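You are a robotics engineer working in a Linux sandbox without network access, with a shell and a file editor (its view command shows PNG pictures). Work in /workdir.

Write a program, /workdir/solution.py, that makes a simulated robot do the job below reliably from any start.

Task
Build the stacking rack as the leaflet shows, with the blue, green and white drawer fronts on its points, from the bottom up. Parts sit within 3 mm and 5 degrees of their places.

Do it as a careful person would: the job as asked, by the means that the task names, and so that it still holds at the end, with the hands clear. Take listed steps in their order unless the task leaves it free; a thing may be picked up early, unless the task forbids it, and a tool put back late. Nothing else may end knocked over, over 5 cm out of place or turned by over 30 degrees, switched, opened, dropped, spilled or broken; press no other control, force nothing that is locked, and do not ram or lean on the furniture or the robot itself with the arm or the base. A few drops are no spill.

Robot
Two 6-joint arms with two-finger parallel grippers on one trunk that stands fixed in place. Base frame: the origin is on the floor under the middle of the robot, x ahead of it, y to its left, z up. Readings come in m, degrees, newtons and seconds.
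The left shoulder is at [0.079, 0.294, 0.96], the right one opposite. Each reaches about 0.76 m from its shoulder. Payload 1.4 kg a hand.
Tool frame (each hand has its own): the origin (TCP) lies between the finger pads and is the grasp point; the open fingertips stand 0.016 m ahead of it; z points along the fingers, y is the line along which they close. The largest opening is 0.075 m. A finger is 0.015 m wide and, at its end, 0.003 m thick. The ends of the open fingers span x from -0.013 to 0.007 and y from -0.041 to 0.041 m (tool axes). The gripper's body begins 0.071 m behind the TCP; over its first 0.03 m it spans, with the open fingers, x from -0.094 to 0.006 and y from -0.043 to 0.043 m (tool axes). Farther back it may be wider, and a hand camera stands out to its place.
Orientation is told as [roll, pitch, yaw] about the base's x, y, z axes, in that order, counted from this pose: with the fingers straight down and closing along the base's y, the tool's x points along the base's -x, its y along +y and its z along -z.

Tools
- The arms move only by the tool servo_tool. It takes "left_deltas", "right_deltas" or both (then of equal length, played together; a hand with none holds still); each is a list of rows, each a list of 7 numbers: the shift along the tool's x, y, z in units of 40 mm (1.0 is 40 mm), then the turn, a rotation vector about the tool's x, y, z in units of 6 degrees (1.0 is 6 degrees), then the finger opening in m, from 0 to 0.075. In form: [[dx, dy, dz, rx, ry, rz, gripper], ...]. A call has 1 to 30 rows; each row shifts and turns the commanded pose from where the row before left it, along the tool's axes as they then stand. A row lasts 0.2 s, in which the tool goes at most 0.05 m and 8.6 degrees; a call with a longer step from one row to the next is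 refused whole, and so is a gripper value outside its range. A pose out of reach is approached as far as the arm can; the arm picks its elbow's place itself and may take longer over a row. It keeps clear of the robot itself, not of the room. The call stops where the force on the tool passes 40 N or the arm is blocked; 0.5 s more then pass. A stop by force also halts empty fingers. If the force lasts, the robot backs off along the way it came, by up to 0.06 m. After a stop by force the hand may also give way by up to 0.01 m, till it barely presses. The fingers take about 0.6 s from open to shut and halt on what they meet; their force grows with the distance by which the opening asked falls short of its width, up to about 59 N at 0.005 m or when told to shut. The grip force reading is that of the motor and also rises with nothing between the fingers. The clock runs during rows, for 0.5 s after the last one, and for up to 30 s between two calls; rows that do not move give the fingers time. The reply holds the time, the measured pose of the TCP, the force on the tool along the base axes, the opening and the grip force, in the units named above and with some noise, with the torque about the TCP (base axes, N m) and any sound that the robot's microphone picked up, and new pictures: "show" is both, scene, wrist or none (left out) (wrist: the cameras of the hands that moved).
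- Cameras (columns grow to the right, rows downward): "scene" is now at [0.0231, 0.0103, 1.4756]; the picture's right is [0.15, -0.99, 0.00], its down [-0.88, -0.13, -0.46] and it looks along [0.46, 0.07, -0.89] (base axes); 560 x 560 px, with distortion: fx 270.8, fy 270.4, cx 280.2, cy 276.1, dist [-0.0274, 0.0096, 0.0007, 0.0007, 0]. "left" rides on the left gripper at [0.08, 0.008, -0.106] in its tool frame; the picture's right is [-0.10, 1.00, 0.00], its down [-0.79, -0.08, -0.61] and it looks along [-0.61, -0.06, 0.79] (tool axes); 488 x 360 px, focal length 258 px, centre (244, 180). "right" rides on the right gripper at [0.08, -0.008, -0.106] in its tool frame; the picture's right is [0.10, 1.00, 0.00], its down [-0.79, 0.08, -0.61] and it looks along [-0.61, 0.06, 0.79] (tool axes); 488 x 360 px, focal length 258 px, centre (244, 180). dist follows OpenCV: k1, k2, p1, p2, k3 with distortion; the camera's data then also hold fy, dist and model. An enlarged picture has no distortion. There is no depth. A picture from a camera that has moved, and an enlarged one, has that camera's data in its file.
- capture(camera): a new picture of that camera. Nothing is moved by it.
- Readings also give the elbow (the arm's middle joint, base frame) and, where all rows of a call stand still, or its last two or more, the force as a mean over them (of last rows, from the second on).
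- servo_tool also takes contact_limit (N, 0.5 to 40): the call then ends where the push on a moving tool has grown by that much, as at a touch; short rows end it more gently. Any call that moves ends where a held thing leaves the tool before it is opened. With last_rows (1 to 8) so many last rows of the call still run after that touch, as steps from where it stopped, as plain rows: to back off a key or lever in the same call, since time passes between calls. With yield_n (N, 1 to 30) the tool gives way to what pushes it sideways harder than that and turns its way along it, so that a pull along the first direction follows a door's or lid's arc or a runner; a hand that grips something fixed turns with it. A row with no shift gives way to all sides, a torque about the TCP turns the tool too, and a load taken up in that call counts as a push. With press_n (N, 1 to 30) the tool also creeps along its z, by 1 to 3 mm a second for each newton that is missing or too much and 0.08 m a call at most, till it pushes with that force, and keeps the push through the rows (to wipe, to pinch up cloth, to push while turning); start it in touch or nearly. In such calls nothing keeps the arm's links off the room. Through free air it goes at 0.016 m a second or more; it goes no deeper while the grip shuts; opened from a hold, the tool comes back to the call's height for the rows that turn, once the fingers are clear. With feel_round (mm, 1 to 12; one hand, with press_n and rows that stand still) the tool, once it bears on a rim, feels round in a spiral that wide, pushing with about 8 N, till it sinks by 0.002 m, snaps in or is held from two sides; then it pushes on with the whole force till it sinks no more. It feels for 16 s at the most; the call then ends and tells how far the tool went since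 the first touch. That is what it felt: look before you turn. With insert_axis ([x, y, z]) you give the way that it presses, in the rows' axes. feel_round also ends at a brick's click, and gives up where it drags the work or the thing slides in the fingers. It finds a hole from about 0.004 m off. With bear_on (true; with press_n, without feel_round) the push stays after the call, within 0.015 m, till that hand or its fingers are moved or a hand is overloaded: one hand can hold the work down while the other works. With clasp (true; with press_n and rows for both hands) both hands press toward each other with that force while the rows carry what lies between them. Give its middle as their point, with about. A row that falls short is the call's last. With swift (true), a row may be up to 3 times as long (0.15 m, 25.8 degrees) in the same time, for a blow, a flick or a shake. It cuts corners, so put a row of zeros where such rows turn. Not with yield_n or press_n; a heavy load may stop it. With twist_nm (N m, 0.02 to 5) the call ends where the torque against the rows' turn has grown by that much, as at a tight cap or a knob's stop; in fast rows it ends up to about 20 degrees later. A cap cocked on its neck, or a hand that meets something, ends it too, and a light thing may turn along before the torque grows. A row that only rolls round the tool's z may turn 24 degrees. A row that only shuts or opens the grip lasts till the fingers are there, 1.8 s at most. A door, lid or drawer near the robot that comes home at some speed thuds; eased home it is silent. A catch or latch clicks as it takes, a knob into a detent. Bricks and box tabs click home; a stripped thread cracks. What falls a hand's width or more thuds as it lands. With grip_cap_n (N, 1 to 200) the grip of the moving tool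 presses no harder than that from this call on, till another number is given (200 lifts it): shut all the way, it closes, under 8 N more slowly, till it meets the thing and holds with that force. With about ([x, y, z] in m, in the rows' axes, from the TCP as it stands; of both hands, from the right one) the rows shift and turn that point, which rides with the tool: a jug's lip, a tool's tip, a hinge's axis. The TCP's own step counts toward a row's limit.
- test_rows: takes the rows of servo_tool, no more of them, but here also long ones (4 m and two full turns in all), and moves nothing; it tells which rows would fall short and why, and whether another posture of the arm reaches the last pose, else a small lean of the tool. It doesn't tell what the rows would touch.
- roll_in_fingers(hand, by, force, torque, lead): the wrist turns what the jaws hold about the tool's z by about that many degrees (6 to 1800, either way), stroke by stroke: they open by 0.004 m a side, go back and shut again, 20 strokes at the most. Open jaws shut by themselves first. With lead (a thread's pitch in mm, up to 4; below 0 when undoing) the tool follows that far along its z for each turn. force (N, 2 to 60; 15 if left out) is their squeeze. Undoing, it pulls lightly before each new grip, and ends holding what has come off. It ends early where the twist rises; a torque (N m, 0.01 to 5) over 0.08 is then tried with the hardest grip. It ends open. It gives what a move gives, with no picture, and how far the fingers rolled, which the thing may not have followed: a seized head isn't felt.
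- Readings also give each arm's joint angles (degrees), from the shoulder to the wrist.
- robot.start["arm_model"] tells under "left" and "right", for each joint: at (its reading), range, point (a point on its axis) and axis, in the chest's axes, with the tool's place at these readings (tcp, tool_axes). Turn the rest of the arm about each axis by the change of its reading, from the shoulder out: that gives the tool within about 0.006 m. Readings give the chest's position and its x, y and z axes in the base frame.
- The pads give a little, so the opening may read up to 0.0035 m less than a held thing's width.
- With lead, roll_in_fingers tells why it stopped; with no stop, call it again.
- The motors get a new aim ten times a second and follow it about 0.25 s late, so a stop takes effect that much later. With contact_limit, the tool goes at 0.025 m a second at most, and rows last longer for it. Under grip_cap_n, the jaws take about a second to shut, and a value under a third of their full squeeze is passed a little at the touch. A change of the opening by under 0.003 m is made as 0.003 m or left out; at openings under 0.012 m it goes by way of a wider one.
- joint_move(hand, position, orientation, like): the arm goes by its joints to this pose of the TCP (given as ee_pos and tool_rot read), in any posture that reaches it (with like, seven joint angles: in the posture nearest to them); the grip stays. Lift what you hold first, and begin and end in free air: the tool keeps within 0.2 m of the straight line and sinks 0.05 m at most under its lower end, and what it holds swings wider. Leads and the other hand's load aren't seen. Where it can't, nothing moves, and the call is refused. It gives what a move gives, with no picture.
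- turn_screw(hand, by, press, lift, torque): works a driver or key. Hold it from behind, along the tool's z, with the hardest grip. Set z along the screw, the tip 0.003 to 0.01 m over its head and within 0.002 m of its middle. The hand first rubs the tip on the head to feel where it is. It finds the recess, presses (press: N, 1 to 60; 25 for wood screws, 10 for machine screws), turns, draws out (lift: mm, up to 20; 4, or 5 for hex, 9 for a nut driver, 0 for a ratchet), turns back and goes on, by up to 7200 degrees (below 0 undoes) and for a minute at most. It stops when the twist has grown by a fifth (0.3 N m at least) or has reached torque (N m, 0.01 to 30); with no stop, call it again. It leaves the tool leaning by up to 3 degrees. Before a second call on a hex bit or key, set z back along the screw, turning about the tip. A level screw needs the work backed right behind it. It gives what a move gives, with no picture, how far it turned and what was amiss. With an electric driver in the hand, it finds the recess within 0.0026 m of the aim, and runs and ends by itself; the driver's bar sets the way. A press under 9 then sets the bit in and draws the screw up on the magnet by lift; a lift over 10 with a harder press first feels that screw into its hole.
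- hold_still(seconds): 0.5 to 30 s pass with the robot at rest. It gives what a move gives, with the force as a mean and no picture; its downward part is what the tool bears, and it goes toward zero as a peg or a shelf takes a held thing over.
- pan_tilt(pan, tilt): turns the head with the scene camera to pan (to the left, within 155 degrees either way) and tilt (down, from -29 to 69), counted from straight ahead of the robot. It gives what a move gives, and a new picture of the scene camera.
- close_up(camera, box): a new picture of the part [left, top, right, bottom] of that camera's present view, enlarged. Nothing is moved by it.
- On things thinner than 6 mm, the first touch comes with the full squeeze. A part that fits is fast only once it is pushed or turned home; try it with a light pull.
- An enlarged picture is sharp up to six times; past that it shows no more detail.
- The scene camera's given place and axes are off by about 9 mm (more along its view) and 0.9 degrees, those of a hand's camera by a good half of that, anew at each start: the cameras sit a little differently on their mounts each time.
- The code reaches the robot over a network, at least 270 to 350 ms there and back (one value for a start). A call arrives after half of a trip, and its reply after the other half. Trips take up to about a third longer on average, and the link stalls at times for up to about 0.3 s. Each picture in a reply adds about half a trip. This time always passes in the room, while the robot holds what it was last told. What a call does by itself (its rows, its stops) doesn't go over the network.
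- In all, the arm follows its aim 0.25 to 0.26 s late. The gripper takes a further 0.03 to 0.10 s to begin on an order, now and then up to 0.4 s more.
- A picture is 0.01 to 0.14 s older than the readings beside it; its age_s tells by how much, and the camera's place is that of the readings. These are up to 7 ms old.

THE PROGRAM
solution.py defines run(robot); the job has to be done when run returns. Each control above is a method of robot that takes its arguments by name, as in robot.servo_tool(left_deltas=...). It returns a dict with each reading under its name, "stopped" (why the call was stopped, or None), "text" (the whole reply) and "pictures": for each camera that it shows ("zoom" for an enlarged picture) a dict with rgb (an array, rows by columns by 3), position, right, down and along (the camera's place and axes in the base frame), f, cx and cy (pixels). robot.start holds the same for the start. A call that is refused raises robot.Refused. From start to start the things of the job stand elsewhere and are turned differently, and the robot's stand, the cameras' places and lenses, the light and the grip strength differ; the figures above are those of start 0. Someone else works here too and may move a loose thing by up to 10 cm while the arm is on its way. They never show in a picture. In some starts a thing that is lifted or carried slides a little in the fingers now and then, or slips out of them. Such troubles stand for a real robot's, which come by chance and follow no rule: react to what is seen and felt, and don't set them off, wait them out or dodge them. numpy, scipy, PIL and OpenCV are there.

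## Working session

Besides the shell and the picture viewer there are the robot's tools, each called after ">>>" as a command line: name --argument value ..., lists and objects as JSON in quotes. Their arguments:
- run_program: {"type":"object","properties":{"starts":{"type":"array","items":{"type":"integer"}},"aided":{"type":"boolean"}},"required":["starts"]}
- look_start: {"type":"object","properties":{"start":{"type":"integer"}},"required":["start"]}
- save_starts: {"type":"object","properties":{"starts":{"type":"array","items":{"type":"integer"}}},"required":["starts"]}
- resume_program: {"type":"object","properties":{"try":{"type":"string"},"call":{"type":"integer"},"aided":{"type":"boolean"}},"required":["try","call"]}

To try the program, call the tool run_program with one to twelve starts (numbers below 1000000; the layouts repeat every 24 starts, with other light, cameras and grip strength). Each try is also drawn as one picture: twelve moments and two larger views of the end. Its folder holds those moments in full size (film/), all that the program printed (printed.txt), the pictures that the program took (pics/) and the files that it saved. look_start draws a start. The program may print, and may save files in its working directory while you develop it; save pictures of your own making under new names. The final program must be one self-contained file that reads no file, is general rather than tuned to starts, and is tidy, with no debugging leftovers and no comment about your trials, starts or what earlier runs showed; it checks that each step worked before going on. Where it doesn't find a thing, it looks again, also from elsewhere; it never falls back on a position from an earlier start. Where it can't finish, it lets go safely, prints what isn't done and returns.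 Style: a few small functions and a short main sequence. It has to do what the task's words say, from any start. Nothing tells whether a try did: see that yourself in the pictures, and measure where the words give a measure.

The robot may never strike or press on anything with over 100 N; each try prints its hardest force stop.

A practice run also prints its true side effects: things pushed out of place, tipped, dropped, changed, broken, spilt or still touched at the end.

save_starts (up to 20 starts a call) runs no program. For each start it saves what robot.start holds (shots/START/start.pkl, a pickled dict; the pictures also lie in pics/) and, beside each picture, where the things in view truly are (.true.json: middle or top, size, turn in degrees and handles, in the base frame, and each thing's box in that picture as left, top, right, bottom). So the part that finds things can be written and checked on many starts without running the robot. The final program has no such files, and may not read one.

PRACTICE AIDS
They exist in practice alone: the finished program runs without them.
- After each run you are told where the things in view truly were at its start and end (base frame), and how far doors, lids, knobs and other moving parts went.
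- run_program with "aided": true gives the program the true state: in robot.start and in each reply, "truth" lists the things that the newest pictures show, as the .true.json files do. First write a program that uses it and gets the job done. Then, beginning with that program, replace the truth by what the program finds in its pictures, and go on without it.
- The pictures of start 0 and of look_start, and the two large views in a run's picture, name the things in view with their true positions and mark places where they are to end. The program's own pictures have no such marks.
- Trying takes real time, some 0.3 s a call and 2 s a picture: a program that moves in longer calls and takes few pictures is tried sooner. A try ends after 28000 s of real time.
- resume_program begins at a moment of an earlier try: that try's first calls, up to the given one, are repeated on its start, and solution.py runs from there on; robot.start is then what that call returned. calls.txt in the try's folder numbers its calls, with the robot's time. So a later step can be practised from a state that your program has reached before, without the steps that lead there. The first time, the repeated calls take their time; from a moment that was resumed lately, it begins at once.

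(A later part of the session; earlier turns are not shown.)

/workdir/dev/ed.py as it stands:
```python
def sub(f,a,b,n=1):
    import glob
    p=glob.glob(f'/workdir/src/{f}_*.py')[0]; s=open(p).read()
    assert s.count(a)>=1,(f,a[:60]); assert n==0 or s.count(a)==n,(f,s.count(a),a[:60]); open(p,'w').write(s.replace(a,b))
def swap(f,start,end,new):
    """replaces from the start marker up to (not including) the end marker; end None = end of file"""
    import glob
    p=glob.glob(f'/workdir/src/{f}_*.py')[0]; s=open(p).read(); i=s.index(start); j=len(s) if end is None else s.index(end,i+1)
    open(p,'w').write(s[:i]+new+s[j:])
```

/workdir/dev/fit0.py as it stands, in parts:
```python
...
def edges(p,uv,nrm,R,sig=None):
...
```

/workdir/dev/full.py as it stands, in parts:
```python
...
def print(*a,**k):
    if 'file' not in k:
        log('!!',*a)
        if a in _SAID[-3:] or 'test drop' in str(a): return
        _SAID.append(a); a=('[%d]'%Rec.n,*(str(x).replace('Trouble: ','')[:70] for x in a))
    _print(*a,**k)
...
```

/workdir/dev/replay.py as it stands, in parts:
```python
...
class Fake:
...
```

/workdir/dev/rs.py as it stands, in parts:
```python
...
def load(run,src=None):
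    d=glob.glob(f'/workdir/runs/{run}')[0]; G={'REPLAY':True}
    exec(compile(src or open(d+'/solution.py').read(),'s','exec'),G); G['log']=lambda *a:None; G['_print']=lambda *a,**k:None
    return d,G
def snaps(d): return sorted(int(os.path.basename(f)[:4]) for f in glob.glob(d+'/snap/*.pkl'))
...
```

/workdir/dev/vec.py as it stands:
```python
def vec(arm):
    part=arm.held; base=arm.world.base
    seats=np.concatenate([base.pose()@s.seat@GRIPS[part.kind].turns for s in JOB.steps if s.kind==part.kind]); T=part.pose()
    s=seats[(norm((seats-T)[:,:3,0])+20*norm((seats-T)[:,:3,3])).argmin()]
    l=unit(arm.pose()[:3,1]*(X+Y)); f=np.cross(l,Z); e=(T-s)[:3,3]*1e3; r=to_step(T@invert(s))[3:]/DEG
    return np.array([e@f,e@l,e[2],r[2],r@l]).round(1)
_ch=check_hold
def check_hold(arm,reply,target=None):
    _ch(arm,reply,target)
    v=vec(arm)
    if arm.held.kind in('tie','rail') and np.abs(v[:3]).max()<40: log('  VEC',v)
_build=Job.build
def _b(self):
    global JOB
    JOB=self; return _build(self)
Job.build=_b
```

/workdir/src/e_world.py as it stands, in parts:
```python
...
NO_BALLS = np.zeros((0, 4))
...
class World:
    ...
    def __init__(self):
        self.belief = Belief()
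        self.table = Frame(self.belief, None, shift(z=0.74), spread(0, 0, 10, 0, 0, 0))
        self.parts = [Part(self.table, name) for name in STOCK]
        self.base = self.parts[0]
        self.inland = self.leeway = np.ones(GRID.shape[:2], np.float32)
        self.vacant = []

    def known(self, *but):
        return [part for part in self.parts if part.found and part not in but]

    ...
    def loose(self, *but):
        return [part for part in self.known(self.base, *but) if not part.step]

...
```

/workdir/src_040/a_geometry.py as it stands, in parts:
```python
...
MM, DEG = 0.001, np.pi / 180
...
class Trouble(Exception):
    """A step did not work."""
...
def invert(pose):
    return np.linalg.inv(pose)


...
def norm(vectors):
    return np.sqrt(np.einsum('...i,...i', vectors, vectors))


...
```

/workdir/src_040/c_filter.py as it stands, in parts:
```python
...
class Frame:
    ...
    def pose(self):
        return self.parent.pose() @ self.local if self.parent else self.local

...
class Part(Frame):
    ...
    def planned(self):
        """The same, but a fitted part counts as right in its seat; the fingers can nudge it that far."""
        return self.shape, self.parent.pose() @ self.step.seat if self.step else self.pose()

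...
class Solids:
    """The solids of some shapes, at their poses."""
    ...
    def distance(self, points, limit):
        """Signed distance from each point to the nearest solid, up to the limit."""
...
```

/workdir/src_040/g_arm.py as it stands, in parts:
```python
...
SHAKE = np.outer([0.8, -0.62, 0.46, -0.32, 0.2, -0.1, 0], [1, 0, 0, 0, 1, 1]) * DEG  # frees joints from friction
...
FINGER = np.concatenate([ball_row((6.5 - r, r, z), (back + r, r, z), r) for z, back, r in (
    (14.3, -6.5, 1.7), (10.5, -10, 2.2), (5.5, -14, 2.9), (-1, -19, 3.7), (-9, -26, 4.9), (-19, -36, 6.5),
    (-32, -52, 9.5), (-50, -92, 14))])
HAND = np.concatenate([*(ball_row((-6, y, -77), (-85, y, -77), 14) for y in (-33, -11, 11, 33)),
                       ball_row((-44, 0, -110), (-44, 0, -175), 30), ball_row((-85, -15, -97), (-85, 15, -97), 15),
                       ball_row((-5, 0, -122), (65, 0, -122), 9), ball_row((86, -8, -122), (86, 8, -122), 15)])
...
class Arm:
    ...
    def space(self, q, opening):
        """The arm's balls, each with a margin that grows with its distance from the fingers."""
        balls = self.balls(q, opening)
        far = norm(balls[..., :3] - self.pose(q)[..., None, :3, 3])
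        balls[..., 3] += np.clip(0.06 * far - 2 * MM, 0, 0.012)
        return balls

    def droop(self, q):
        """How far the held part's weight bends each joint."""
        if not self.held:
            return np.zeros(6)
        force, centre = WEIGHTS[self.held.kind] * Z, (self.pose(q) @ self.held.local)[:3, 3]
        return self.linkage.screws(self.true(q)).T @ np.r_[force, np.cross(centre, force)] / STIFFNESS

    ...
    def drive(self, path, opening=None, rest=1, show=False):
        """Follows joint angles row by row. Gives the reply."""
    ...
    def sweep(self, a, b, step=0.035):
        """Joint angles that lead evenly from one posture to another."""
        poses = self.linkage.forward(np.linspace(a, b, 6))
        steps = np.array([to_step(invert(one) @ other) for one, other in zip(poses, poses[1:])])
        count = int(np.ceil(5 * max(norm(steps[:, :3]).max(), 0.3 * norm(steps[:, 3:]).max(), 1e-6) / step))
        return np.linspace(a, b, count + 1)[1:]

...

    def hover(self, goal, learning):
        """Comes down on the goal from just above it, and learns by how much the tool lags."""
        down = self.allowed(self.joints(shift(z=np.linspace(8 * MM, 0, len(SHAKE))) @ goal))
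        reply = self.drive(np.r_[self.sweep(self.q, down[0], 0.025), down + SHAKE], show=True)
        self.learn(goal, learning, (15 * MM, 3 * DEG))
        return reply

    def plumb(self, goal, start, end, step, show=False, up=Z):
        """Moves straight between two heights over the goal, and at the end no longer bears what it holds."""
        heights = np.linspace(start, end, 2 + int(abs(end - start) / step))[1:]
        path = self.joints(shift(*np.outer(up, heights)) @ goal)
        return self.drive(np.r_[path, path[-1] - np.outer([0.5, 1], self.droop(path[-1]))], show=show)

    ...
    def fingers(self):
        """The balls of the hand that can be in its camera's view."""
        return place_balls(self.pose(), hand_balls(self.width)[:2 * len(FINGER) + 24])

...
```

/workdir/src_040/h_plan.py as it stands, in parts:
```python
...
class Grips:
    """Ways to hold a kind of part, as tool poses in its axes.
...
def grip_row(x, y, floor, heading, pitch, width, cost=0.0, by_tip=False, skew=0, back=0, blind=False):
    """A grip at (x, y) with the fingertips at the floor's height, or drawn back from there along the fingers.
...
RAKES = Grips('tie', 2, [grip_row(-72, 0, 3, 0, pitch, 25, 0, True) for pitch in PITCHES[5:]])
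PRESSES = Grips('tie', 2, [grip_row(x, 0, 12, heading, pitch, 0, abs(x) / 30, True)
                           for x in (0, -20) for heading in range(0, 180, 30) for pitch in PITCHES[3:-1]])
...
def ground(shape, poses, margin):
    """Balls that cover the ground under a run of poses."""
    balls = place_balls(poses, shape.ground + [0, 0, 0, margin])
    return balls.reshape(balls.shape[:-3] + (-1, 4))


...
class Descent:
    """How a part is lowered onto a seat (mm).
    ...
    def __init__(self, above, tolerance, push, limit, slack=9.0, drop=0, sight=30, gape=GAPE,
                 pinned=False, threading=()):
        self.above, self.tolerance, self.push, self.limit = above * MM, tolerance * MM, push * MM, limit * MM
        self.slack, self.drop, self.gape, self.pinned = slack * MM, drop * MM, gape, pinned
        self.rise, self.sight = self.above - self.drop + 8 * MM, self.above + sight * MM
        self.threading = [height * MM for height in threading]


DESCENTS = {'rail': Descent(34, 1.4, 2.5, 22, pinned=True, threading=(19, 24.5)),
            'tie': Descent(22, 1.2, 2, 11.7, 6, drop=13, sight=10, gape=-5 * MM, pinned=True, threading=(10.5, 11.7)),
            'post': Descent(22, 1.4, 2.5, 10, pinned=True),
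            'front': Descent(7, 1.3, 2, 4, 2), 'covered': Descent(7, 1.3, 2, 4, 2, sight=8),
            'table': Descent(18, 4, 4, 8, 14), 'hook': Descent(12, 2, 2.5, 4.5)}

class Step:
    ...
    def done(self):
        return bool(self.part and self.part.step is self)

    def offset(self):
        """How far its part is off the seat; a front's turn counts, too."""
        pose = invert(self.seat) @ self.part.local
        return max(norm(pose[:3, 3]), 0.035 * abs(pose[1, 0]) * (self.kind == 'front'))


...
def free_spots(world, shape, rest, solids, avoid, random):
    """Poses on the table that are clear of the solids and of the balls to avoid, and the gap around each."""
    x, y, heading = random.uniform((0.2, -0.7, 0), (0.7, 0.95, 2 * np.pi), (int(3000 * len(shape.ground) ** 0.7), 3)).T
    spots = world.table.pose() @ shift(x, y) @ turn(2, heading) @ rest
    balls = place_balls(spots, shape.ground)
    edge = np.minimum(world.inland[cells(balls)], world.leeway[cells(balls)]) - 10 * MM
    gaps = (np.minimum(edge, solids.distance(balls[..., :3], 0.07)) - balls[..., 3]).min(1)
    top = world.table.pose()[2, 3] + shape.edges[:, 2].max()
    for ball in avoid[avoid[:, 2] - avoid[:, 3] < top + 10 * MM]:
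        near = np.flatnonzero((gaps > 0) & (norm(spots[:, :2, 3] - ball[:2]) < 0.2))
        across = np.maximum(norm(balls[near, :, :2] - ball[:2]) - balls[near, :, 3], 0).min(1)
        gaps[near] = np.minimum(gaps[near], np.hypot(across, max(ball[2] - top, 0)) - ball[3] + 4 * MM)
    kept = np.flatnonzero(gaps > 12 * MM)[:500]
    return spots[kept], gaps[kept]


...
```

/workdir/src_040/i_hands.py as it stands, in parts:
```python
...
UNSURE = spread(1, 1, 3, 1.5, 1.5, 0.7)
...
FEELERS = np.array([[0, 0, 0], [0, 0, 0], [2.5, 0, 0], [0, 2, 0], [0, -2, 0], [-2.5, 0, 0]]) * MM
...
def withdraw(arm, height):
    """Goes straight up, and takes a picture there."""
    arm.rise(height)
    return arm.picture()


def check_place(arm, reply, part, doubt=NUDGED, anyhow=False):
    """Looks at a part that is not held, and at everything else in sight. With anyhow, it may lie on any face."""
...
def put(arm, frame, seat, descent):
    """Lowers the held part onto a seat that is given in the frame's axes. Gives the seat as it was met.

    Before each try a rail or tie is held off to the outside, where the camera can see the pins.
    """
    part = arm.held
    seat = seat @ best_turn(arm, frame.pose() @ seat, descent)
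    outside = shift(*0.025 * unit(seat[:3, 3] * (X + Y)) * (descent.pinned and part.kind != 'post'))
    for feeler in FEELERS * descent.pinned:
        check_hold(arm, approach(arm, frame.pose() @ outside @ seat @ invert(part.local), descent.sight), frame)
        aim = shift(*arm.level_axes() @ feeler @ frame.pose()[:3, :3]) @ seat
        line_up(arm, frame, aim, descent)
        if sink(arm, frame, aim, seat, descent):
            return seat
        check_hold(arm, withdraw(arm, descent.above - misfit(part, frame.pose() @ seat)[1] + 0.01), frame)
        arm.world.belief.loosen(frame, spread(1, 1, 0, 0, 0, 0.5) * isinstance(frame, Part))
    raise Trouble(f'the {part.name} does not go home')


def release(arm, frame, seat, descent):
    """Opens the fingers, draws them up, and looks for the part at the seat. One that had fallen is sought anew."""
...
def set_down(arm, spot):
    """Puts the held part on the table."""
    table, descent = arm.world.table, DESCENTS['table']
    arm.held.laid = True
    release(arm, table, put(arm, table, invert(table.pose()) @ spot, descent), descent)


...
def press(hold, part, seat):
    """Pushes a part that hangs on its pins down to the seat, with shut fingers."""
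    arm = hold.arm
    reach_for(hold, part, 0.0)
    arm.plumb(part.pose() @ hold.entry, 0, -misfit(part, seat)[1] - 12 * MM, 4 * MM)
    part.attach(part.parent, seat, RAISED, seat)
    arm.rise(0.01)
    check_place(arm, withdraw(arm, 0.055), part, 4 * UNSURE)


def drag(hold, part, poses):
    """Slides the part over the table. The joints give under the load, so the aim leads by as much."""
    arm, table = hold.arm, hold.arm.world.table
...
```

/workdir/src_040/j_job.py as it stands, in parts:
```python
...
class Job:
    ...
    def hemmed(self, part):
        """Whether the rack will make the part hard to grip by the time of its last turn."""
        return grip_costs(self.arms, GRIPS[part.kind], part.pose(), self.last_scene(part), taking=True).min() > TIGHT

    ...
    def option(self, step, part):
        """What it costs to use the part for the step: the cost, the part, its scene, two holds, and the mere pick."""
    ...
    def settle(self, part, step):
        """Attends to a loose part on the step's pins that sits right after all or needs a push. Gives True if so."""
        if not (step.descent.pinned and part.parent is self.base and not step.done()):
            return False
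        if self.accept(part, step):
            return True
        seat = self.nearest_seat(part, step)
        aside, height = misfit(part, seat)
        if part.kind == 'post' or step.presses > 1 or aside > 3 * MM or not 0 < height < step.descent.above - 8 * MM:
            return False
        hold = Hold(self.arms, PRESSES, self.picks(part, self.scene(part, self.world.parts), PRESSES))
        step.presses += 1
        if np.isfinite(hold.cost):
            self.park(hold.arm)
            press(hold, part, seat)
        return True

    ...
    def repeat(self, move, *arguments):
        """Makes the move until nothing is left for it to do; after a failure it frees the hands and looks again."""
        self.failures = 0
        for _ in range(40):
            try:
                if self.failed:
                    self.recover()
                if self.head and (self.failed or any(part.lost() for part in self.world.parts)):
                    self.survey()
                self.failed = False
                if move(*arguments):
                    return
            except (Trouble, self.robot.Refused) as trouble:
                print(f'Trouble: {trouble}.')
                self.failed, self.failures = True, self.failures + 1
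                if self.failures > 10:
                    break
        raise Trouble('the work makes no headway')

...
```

```bash
cd /workdir; cp -r src src_041; cat dev/t11.py dev/t14.py dev/full.py dev/sm.sh dev/lg.sh; ls dev; ls -d runs/* 2>/dev/null | tail -15; ls; df -h /workdir | tail -1; nproc
```

```text
"""nearest approach of the hand's body to fitted parts, from snapshots and readings"""
from rs import *
allg=[]
for d in sorted(glob.glob('/workdir/runs/'+sys.argv[1])):
    d,G=load(os.path.basename(d)); f=Fake(d); r=G['Rec'](f); S=snaps(d); nF=2*len(G['FINGER']); nH=nF+len(G['HAND']); out=[]
    for a,b in zip(S,S[1:]):
        job=G['restore'](d+'/snap/%04d.pkl'%a); fit=[p for p in job.world.known() if p.step or p is job.base]; best=(1,)
        sol={p:G['Solids']([p.placed()]) for p in fit}
        for n in range(a+1,b+1):
            name,k,rep=f.calls[n]
            if name!='servo_tool': continue
            arm=job.arms['right_deltas' in k]; q=arm.linkage.inverse(arm.reading(rep)); balls=arm.balls(q,.03)[nF:]
            for p,s in sol.items():
                g=s.distance(balls[:,:3],.07)-balls[:,3]; best=min(best,(g.min(),n,G['tag'](p),g.argmin()))
        allg.append(best[0])
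        if best[0]<.008: out.append('[%d]%s %.0f b%d'%(best[1],best[2],best[0]*1000,best[3]))
    print(os.path.basename(d),*out,flush=True)
print(np.histogram(np.array(allg)*1000,[-20,0,3,6,10,15,20,30,2000])[0])
from rs import *
a,b=int(sys.argv[2]),int(sys.argv[3]); os.environ['UPTO']=str(b)
src=(''.join(open(f).read() for f in sorted(glob.glob('/workdir/%s/*.py'%sys.argv[4]))))+''.join(open(f).read() for f in('hooks.py','full.py','vec.py'))
d,G=load(sys.argv[1],src); G['log']=lambda *x:G['Rec'].n>=a and print(G['Rec'].n,*[str(y)[:110] for y in x])
V=G['View']; fit=V.fit; U=np.array([.001]*3+[np.pi/180]*3)
def spy(s,pose,points,tangents,cov,scov):
    o=fit(s,pose,points,tangents,cov,scov)
    if G['Rec'].n in eval(os.environ.get('AT','()')): print('     ',len(points),'%.2f'%o[0],(o[1]/U).round(1),'sd',(np.sqrt(np.diag(cov))/U).round(1))
    return o
V.fit=spy
job=resume(d,G,max(s for s in snaps(d) if s<=a)); G['JOB']=job
try: job.build()
except End: pass
def _say(name,text):
    f=globals()[name]
    def g(*a,**k):
        log('>>',name,text(*a,**k),'t=%.0f'%Rec.me.last.get('time',0) if hasattr(Rec.me,'_r') and 'last' in vars(Rec.me) else ''); return f(*a,**k)
    globals()[name]=g
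def _pitch(T): return np.degrees(np.arccos(-T[2,2]))
_say('clasp',lambda hold,part:'%s %s cost %.1f skew %d pitch %.0f at %s grip %s head %.0f'%(hold.arm.side,tag(part),hold.cost,hold.span>hold.width,_pitch(part.pose()@hold.pose),part.pose()[:3,3].round(3),(hold.grips.poses[hold.row][:3,3]/MM).round(),bearing(hold.pose[:,1])/DEG%180-90))
_say('put',lambda arm,frame,seat,*a,**k:'%s %s'%(tag(arm.held),(frame.pose()@seat)[:3,3].round(3)))
_say('tow',lambda arm,rail,p,h,way:'%s %s %s'%(tag(rail),p,way))
_say('drag',lambda hold,part,P:(lambda goal:'%s %d'%((goal-part.pose())[:3,3],(bearing(goal[:,0])-bearing(part.pose()[:,0]))/DEG))(P[-1]))
_say('press',lambda hold,part,seat:tag(part))
_say('release',lambda arm,*a,**k:'width %.1f'%(arm.width/MM))
_say('detect_rack',lambda *a:'')
_misfit=misfit
def misfit(part,seat):
    out=_misfit(part,seat); log('  misfit %.1f %.1f'%(out[0]/MM,out[1]/MM)); return out
_print=print; _SAID=[]
def print(*a,**k):
    if 'file' not in k:
        log('!!',*a)
        if a in _SAID[-3:] or 'test drop' in str(a): return
        _SAID.append(a); a=('[%d]'%Rec.n,*(str(x).replace('Trouble: ','')[:70] for x in a))
    _print(*a,**k)
def _snap(name):
    f=getattr(Job,name)
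    def g(self,*a,**k):
        if name in('fit','move_base','rescue'): snapshot(self)
        log('==',name,'done',sum(s.done() for s in self.steps))
        if name=='inspect': _fronts(self,'wrist')
        out=f(self,*a,**k)
        if name=='inspect': _fronts(self,'head'); log('  offs',*['%s %s'%(tag(s.part),((invert(s.seat)@s.part.local)[:3,3]/MM).round(1)) for s in a[0]],out)
        if name=='survey' and self.world.missing(): log('MISSING',*map(tag,self.world.missing()))
        return out
    setattr(Job,name,g)
def _fronts(job,what):
    p=[s.part for s in job.steps if s.kind=='front' and s.part]
    if not p or p[-1].parent is not job.base: return
    p=p[-1]; t=Rec.seen; k=p.name.split()[0]; s=''
    if k in t and 'base' in t: s='true %s'%((np.array(t[k])-t['base'])@job.base.pose()[:3,:2]*1000).round(1)
    log('FRONT',what,tag(p),(p.local[:2,3]/MM).round(1),s)
for _n in ('inspect','fit','move_base','rescue','survey','seek'): _snap(_n)
_run=run
RESUME=None
def run(robot):
    global RESUME
    robot=Rec(robot)
    try:
        if isinstance(RESUME,list):
            def key(r): return np.ravel([p['position'] for p in (r.get('pictures') or {}).values()] or r['left_ee_pos'])
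            def at(run,n):
                f=open('/workdir/runs/%s/calls.pkl'%run,'rb')
                for _ in range(n+1): c=_pk.load(f)
                k=key(c[2]); return np.abs(k-key(robot.start)).max() if len(k)==len(key(robot.start)) else 1e9
            RESUME='/workdir/runs/%s/snap/%04d.pkl'%min(RESUME,key=lambda r:at(*r)); log(RESUME)
        if RESUME:
            job=restore(RESUME); Rec.base=int(RESUME[-8:-4])
            try: globals().get('PRELUDE',lambda job:0)(job); job.build()
            except Trouble as t: print('Giving up',t)
            finally: job.finish()
        else: _run(robot)
    except Exception:
        log(_tb.format_exc()); print('CRASH',_tb.format_exc()[-200:])
    finally:
        log('END calls',Rec.n,'cpu %.0f'%_tm.process_time())

_adopt=Search.adopt
def _ad(me,p,s):
    _adopt(me,p,s)
    if Rec.n>20: log('>> ADOPT',tag(p),'%.2f/%.0f'%(s.share,s.weight),'table' if s.on_table else 'flat' if s.evidence else 'lean',p.pose()[:3,3].round(3),'tilt %.0f'%np.degrees(np.arccos(p.pose()[2,2].clip(-1,1))))
Search.adopt=_ad
#!/bin/bash
# short story of runs
for d in /workdir/runs/$1; do echo "=== $(basename $d)"; python3 - $d <<'P'
import sys,re
out=[];n=0
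for l in open(sys.argv[1]+'/dev.log'):
    m=re.match(r'\[(\d+)\] (.*)',l)
    if not m: continue
    n,t=m.groups(); w=t.split()
    if w[:2]==['>>','clasp']: out.append('\n'*0+'[%s]%s:%s%s'%(n,w[2][0].upper(),w[3],'s'*int(w[7])))
    elif w[:2]==['>>','put']: out.append('>'); tries=0
    elif w[:1]==['misfit']: out[-1]+='.'; last=w[1]+'/'+w[2]
    elif w[:2] in(['>>','drag'],['>>','pull'],['>>','tow'],['>>','press'],['>>','topple']): out.append('[%s]'%n+t[3:].upper().split('T=')[0])
    elif w[:2]==['>>','ADOPT']: out.append('<%s>'%re.sub(r' +',' ',t[9:]))
    elif 'test drop' in t: pass
    elif w[:1]==['!!']: out.append('[%s]'%n+t.replace('Trouble: ','').replace('the ','')[:90])
    elif w[:2]==['FRONT','head']: out.append('{%s}'%t[11:].replace('  ',' ').replace('[ ','['))
    elif w[:2] in(['==','seek'],['>>','detect_rack']) or w[0]=='MISSING': out.append('[%s]'%n+t[:40])
    elif w[:2]==['==','survey']: out.append('S')
    elif w[0] in('STOP/SOUND','END','FINAL'): out.append('[%s]'%n+t[:24]+'..'+t[45:90] if w[0]!='END' else t)
print(' '.join(out))
P
done
#!/bin/bash
# lg.sh RUN from to [width]: compact log
awk -F'[][]' -v a=$2 -v b=$3 '$2>=a && $2<=b' /workdir/runs/$1/dev.log | sed 's/inhand/ih/; s/  */ /g' | cut -c1-${4:-150}
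aims.py
an1.py
an10.py
an11.py
an12.py
an13.py
an14.py
an15.py
an16.py
an17.py
an2.py
an3.py
an4.py
an5.py
an6.py
an7.py
an8.py
an9.py
base_exp.py
build.py
cal1.py
cal10.py
cal2.py
cal3.py
cal4.py
cal5.py
cal6.py
cal7.py
cal8.py
cal9.py
calls.py
cl.py
cm.py
dbgroute.py
dims.py
dims2.py
drop.py
e1.py
e10.py
e2.py
e3.py
e4.py
e5.py
e6.py
e7.py
e8.py
e9.py
e_tmp.py
ed.py
exp.py
fake.py
fin.py
fit0.py
fric.py
fs.py
full.py
heads.py
hole.py
hooks.py
jt.py
kin.py
kn.py
layout.pkl
lg.sh
lib.py
lint.py
maps.npz
meas.py
meas2.py
mf.sh
mont.py
off.py
ol.py
ol0.py
ortho.py
pl.py
plot.py
pre.py
reach.py
relayout.py
replay.py
res.py
rs.py
rv.py
show.py
sim.py
sites.py
six.py
six2.py
six3.py
sm.sh
st.py
stiff.py
t1.py
t10.py
t11.py
t12.py
t13.py
t14.py
t2.py
t3.py
t4.py
t5.py
t6.py
t7.py
t8.py
t9.py
tb.py
tb2.py
tb3.py
tee.py
tie1.py
tip.py
tk
tq.py
tq2.py
tq3.py
tr.py
ts.py
vc.sh
vec.py
vv.sh
x1.py
x2.py
x3.py
x4.py
x5.py
x6.py
x7.py
x8.py
x9.py
runs/040_start39
runs/040_start40
runs/040_start41
runs/041_start312
runs/041_start313
runs/041_start314
runs/041_start315
runs/041_start316
runs/041_start317
runs/041_start324
runs/041_start325
runs/041_start326
runs/041_start328
runs/041_start329
runs/041_start39
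dev
first
lay
pics
runs
shots
solution.py
src
src_017
src_019
src_021
src_023
src_027
src_028
src_029
src_033
src_038
src_040
src_041
start0
v
/dev/vda        252G   23G   59G  28% /
2
```

```bash
cd /workdir/dev; cat rs.py; cat > t15.py <<'E'
"""belief of every front's offset at each snapshot: the largest while covered"""
from rs import *
for d in sorted(glob.glob('/workdir/runs/'+sys.argv[1])):
    try:
        d,G=load(os.path.basename(d)); f=Fake(d); r=G['Rec'](f); S=snaps(d); out={}
        for a in S:
            job=G['restore'](d+'/snap/%04d.pkl'%a); fr=[s for s in job.steps if s.kind=='front' and s.done()]
            for s in fr[:-1]:
                out.setdefault(s.name[0],[]).append(s.offset()*1000)
        print(os.path.basename(d),*['%s max %.1f last %.1f'%(k,max(v),v[-1]) for k,v in out.items()],flush=True)
    except Exception as e: print(d,e)
E
python3 t15.py '04[01]*'
```

```text
"""replay from a snapshot: G,job,go = resume(run, snap, src)"""
from replay import *
def load(run,src=None):
    d=glob.glob(f'/workdir/runs/{run}')[0]; G={'REPLAY':True}
    exec(compile(src or open(d+'/solution.py').read(),'s','exec'),G); G['log']=lambda *a:None; G['_print']=lambda *a,**k:None
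    return d,G
def snaps(d): return sorted(int(os.path.basename(f)[:4]) for f in glob.glob(d+'/snap/*.pkl'))
def resume(d,G,n,fake=None):
    f=fake or Fake(d); f.n=n; r=G['Rec'](f); G['Rec'].n=n
    return G['restore'](d+'/snap/%04d.pkl'%n)
def first(d,done):
    import re
    L=open(d+'/dev.log').read().split('\n')
    for l,nx in zip(L,L[1:]):
        m=re.match(r'\[(\d+)\] == fit done (\d+)',l)
        if m and int(m[2])==done and 'inspect' not in nx: return int(m[1])
040_start290 b max 4.1 last 2.7 g max 4.6 last 0.8
040_start292 b max 3.6 last 1.0 g max 0.7 last 0.6
040_start294 b max 2.4 last 0.6 g max 0.9 last 0.6
040_start296 b max 1.1 last 0.8 g max 1.3 last 1.3
040_start298 b max 2.5 last 2.4 g max 1.2 last 1.0
040_start345 b max 1.4 last 1.1 g max 1.9 last 1.9
040_start36 b max 1.3 last 1.1 g max 0.7 last 0.6
040_start37 b max 1.0 last 1.0 g max 0.7 last 0.6
040_start38 b max 3.1 last 2.5 g max 6.5 last 1.0
040_start39 b max 60.4 last 60.2 g max 0.8 last 0.8
040_start40 b max 3.2 last 0.3 g max 5.8 last 5.5
040_start41 b max 1.1 last 1.1 g max 1.2 last 1.2
041_start312 b max 2.5 last 1.1 g max 7.0 last 7.0
041_start313 b max 1.6 last 1.6 g max 0.4 last 0.3
041_start314 b max 1.0 last 0.9 g max 5.3 last 1.0
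041_start315 b max 2.1 last 1.1 g max 6.7 last 1.5
041_start316 b max 1.8 last 1.3 g max 4.4 last 4.4
041_start317 b max 1.1 last 1.1 g max 0.5 last 0.5
041_start324 b max 0.7 last 0.6 g max 1.1 last 0.9
041_start325 b max 1.0 last 1.0 g max 5.3 last 1.5
041_start326 b max 2.5 last 0.8 g max 2.4 last 1.1
041_start328 b max 3.9 last 3.3 g max 1.8 last 1.7
041_start329 b max 2.0 last 1.9 g max 0.7 last 0.4
041_start39 b max 5.0 last 1.0 g max 2.2 last 1.8
```

```bash
cd /workdir/dev; cat > /tmp/e.py <<'E'
from ed import *
sub('g','''        """The arm's balls, each with a margin that grows with its distance from the fingers."""
        balls = self.balls(q, opening)
        far = norm(balls[..., :3] - self.pose(q)[..., None, :3, 3])
        balls[..., 3] += np.clip(0.06 * far - 2 * MM, 0, 0.012)
        return balls
''','''        """The arm's balls with a margin that grows away from the fingers, and those of the hand's way down."""
        balls = self.balls(q, opening)
        far = norm(balls[..., :3] - self.pose(q)[..., None, :3, 3])
        balls[..., 3] += np.clip(0.06 * far - 2 * MM, 0, 0.012)
        hand = balls[..., 2 * len(FINGER):, :][..., :len(HAND), :]
        return np.concatenate([balls, *(hand + [0, 0, up, 0] for up in (0.03, 0.06))], -2)
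''')
sub('g','''    def hover(self, goal, learning):''','''    def descend(self, path, show):
        """Follows a path close to the parts, unless more than the fingers would come near the rack on it."""
        balls = self.balls(path, 0)[:, 2 * len(FINGER):]
        rack = Solids(part.planned() for part in self.world.known() if part.step)
        if (rack.distance(balls[..., :3], 0.07) - balls[..., 3]).min() < 2 * MM:
            raise Trouble(f'the {self.side} hand would knock against the rack')
        return self.drive(path, show=show)

    def hover(self, goal, learning):''')
sub('g','''        reply = self.drive(np.r_[self.sweep(self.q, down[0], 0.025), down + SHAKE], show=True)''',
'''        reply = self.descend(np.r_[self.sweep(self.q, down[0], 0.025), down + SHAKE], True)''')
sub('g','''        return self.drive(np.r_[path, path[-1] - np.outer([0.5, 1], self.droop(path[-1]))], show=show)''',
'''        return self.descend(np.r_[path, path[-1] - np.outer([0.5, 1], self.droop(path[-1]))], show)''')
# press
sub('i','''    check_place(arm, withdraw(arm, 0.055), part, 4 * UNSURE)


def drag''','''    check_place(arm, withdraw(arm, 0.055), part, 4 * UNSURE)
    part.misses = 2


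def drag''')
sub('j','''or not 0 < height < step.descent.above - 8 * MM:''','''or not 0 < height < step.descent.threading[1]:''')
sub('h','''PRESSES = Grips('tie', 2, [grip_row(x, 0, 12, heading, pitch, 0, abs(x) / 30, True)''',
'''PRESSES = Grips('tie', 2, [grip_row(x, 0, 12, heading, pitch, 0, abs(x) / 30 + (pitch / 25) ** 2, True)''')
# failed spots
sub('e','''        self.vacant = []
''','''        self.vacant, self.shunned = [], NO_BALLS
''')
sub('i','''    """Puts the held part on the table."""
    table, descent = arm.world.table, DESCENTS['table']
    arm.held.laid = True
    release(arm, table, put(arm, table, invert(table.pose()) @ spot, descent), descent)
''','''    """Puts the held part on the table. A spot that it cannot be lowered onto is shunned from then on."""
    world, part, descent = arm.world, arm.held, DESCENTS['table']
    part.laid = True
    try:
        seat = put(arm, world.table, invert(world.table.pose()) @ spot, descent)
    except Trouble:
        world.shunned = np.r_[world.shunned, ground(part.shape, spot[None], 0)]
        raise
    release(arm, world.table, seat, descent)
''')
sub('h','''    top = world.table.pose()[2, 3] + shape.edges[:, 2].max()
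''','''    top, avoid = world.table.pose()[2, 3] + shape.edges[:, 2].max(), np.r_[avoid, world.shunned]
''')
sub('h','''                 pinned=False, threading=()):''','''                 pinned=False, threading=(), tries=6):''')
sub('h','''        self.threading = [height * MM for height in threading]''','''        self.threading, self.tries = [height * MM for height in threading], tries''')
sub('h',''''table': Descent(18, 4, 4, 8, 14),''',''''table': Descent(18, 4, 4, 8, 14, tries=2),''')
sub('i','''for feeler in FEELERS * descent.pinned:''','''for feeler in FEELERS[:descent.tries] * descent.pinned:''')
sub('j','''except (Trouble, self.robot.Refused) as trouble:
                print''','''except (Trouble, self.robot.Refused, np.linalg.LinAlgError) as trouble:
                print''')
E
PYTHONPATH=. python3 /tmp/e.py; python3 build.py; python3 lint.py; cat build.py; cat replay.py | head -60
```

```text
lines 2220 over120 []
unused top ['run']
unused methods []
unused attrs []
long route 28
import sys
from lib import source
s=source()
for f in sys.argv[1:]: s+=open('/workdir/dev/'+f).read()
open('/workdir/solution.py','w').write(s)
"""replay.py RUN [experiment files] ; env SHOW=call numbers, QUIET"""
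from lib import *
import numpy as np
class End(BaseException): pass
class Fake:
    class Refused(Exception): pass
    def __init__(s,d):
        s.d=d;f=open(d+'/calls.pkl','rb');s.calls=[]
        try:
            while 1: s.calls.append(pickle.load(f))
        except (EOFError,pickle.UnpicklingError): pass
        s.files={}
        for cam in ('left','right','scene','zoom'):
            files=sorted(glob.glob(f'{d}/pics/*_{cam}.png'),key=lambda f:int(os.path.basename(f).split('_')[0])); ns=[(n,cam) for n,c in enumerate(s.calls) if cam in (c[2].get('pictures') or {})]
            s.files.update(zip(ns[::-1],files[::-1]) if len(files)!=len(ns) else zip(ns,files))
        s.n=0;s.start=s.get(0);s.strict=True
    def get(s,n):
        r=dict(s.calls[n][2])
        if r.get('pictures'):
            r['pictures']={c:dict(p,rgb=np.array(Image.open(s.files[n,c]).convert('RGB')) if (n,c) in s.files else None) for c,p in r['pictures'].items()}
        return r
    def __getattr__(s,name):
        def f(**k):
            s.n+=1
            if s.n>=len(s.calls) or s.n>int(os.environ.get('UPTO',1e9)): raise End
            if s.calls[s.n][0]!=name or set(k)!=set(s.calls[s.n][1]) or k.get('show')!=s.calls[s.n][1].get('show'): print('DIVERGED at',s.n,name,s.calls[s.n][0]); raise End
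            return s.get(s.n)
        return f
def replay(run,src=None,on_view=None,quiet=False):
    d=glob.glob(f'/workdir/runs/{run}')[0]; G={'REPLAY':True,'ON_VIEW':on_view and (lambda *a:on_view(G,*a))}
    exec(compile(src or open(d+'/solution.py').read(),'solution.py','exec'),G)
    if quiet: G['log']=lambda *a:None
    try: G["run"](Fake(d))
    except Exception as e: print("TROUBLE",repr(e))
    except End: pass
    return G
if __name__=='__main__':
    show=[int(x) for x in os.environ.get('SHOW','').split()];ims=[];lab=[]
    if show: os.environ.setdefault('UPTO',str(max(show)))
    def on_view(G,world,view,balls,out):
        if G['Rec'].n in show:
            sc=float(os.environ.get('SC',1.6)); lab.append(G['Rec'].n)
            if view.size[0]<600:
                b=(np.array(eval(os.environ.get('BOX','(0,0,488,360)')))*sc).astype(int); ims.append(overlay(G,world,view,balls,sc,out)[b[1]:b[3],b[0]:b[2]])
            else:
                z=float(os.environ.get('HZ',1.5)); o=overlay(G,world,view,balls,z,out) if not os.environ.get('RAW') else np.array(Image.fromarray(view.rgb).resize((int(1800*z),int(1200*z)),Image.BICUBIC))
                at=world.base.pose()[:3,3]+[0,0,.1] if not os.environ.get('AT') else np.array(eval(os.environ['AT']))
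                u,v=(view.project(G['apply'](G['invert'](view.camera.pose()),at[None]))[0]*z).astype(int); w,h=int(244*sc),int(180*sc)
                ims.append(o[max(v-h,0):v+h,max(u-w,0):u+w])
    src=source()+''.join(open('/workdir/dev/'+f).read() for f in sys.argv[2:]) if len(sys.argv)>2 else None
    replay(sys.argv[1],src,on_view,bool(os.environ.get('QUIET',show)))
    if ims: mont(ims,'/workdir/v/a.png',min(len(ims),int(os.environ.get('COLS',2))),1,lab)
```

```bash
cd /workdir/dev; cat > t16.py <<'E'
"""planning costs with two sources at snapshots"""
from rs import *
def S(n): return ''.join(open(f).read() for f in sorted(glob.glob('/workdir/%s/*.py'%n)))+''.join(open(f).read() for f in('hooks.py','full.py','vec.py'))
import time
for d in sorted(glob.glob('/workdir/runs/'+sys.argv[1])):
    res=[]
    for n in sys.argv[2:4]:
        d,G=load(os.path.basename(d),S(n)); f=Fake(d); r=G['Rec'](f); out=[]; t=time.process_time()
        for a in snaps(d)[2::2]:
            job=G['restore'](d+'/snap/%04d.pkl'%a); job.world.shunned=np.zeros((0,4))
            left=[s for s in job.steps if not s.done()]
            if not left or not job.steps[0].done(): continue
            st=left[0]; stock=[p for p in job.world.loose() if p.name==st.name]
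            try: c=min([job.option(st,p)[0] for p in stock],default=np.nan)
            except Exception as e: c=np.nan
            out.append((a,c,sum(job.hemmed(p) for p in job.world.loose())))
        res.append(out); dt=time.process_time()-t; res.append(dt)
    A,ta,B,tb=res
    print(os.path.basename(d),'%.0f/%.0fs'%(ta,tb),*['[%d]%.1f>%.1f h%d>%d'%(a[0],a[1],b[1],a[2],b[2]) for a,b in zip(A,B) if abs(a[1]-b[1])>.3 or a[2]!=b[2]],flush=True)
E
python3 t16.py '041*' src_041 src
```

```text
041_start312 5/6s
041_start313 7/9s
041_start314 6/7s
041_start315 6/8s
041_start316 8/10s
041_start317 8/10s
041_start324 6/9s
041_start325 7/8s
041_start326 7/10s
041_start328 6/8s [451]5.0>inf h1>1
041_start329 6/7s
041_start39 6/7s/workdir/dev/t16.py:19: RuntimeWarning: invalid value encountered in scalar subtract
  print(os.path.basename(d),'%.0f/%.0fs'%(ta,tb),*['[%d]%.1f>%.1f h%d>%d'%(a[0],a[1],b[1],a[2],b[2]) for a,b in zip(A,B) if abs(a[1]-b[1])>.3 or a[2]!=b[2]],flush=True)
```

```bash
cd /workdir/dev; python3 build.py hooks.py full.py vec.py
```

```text
(no output)
```

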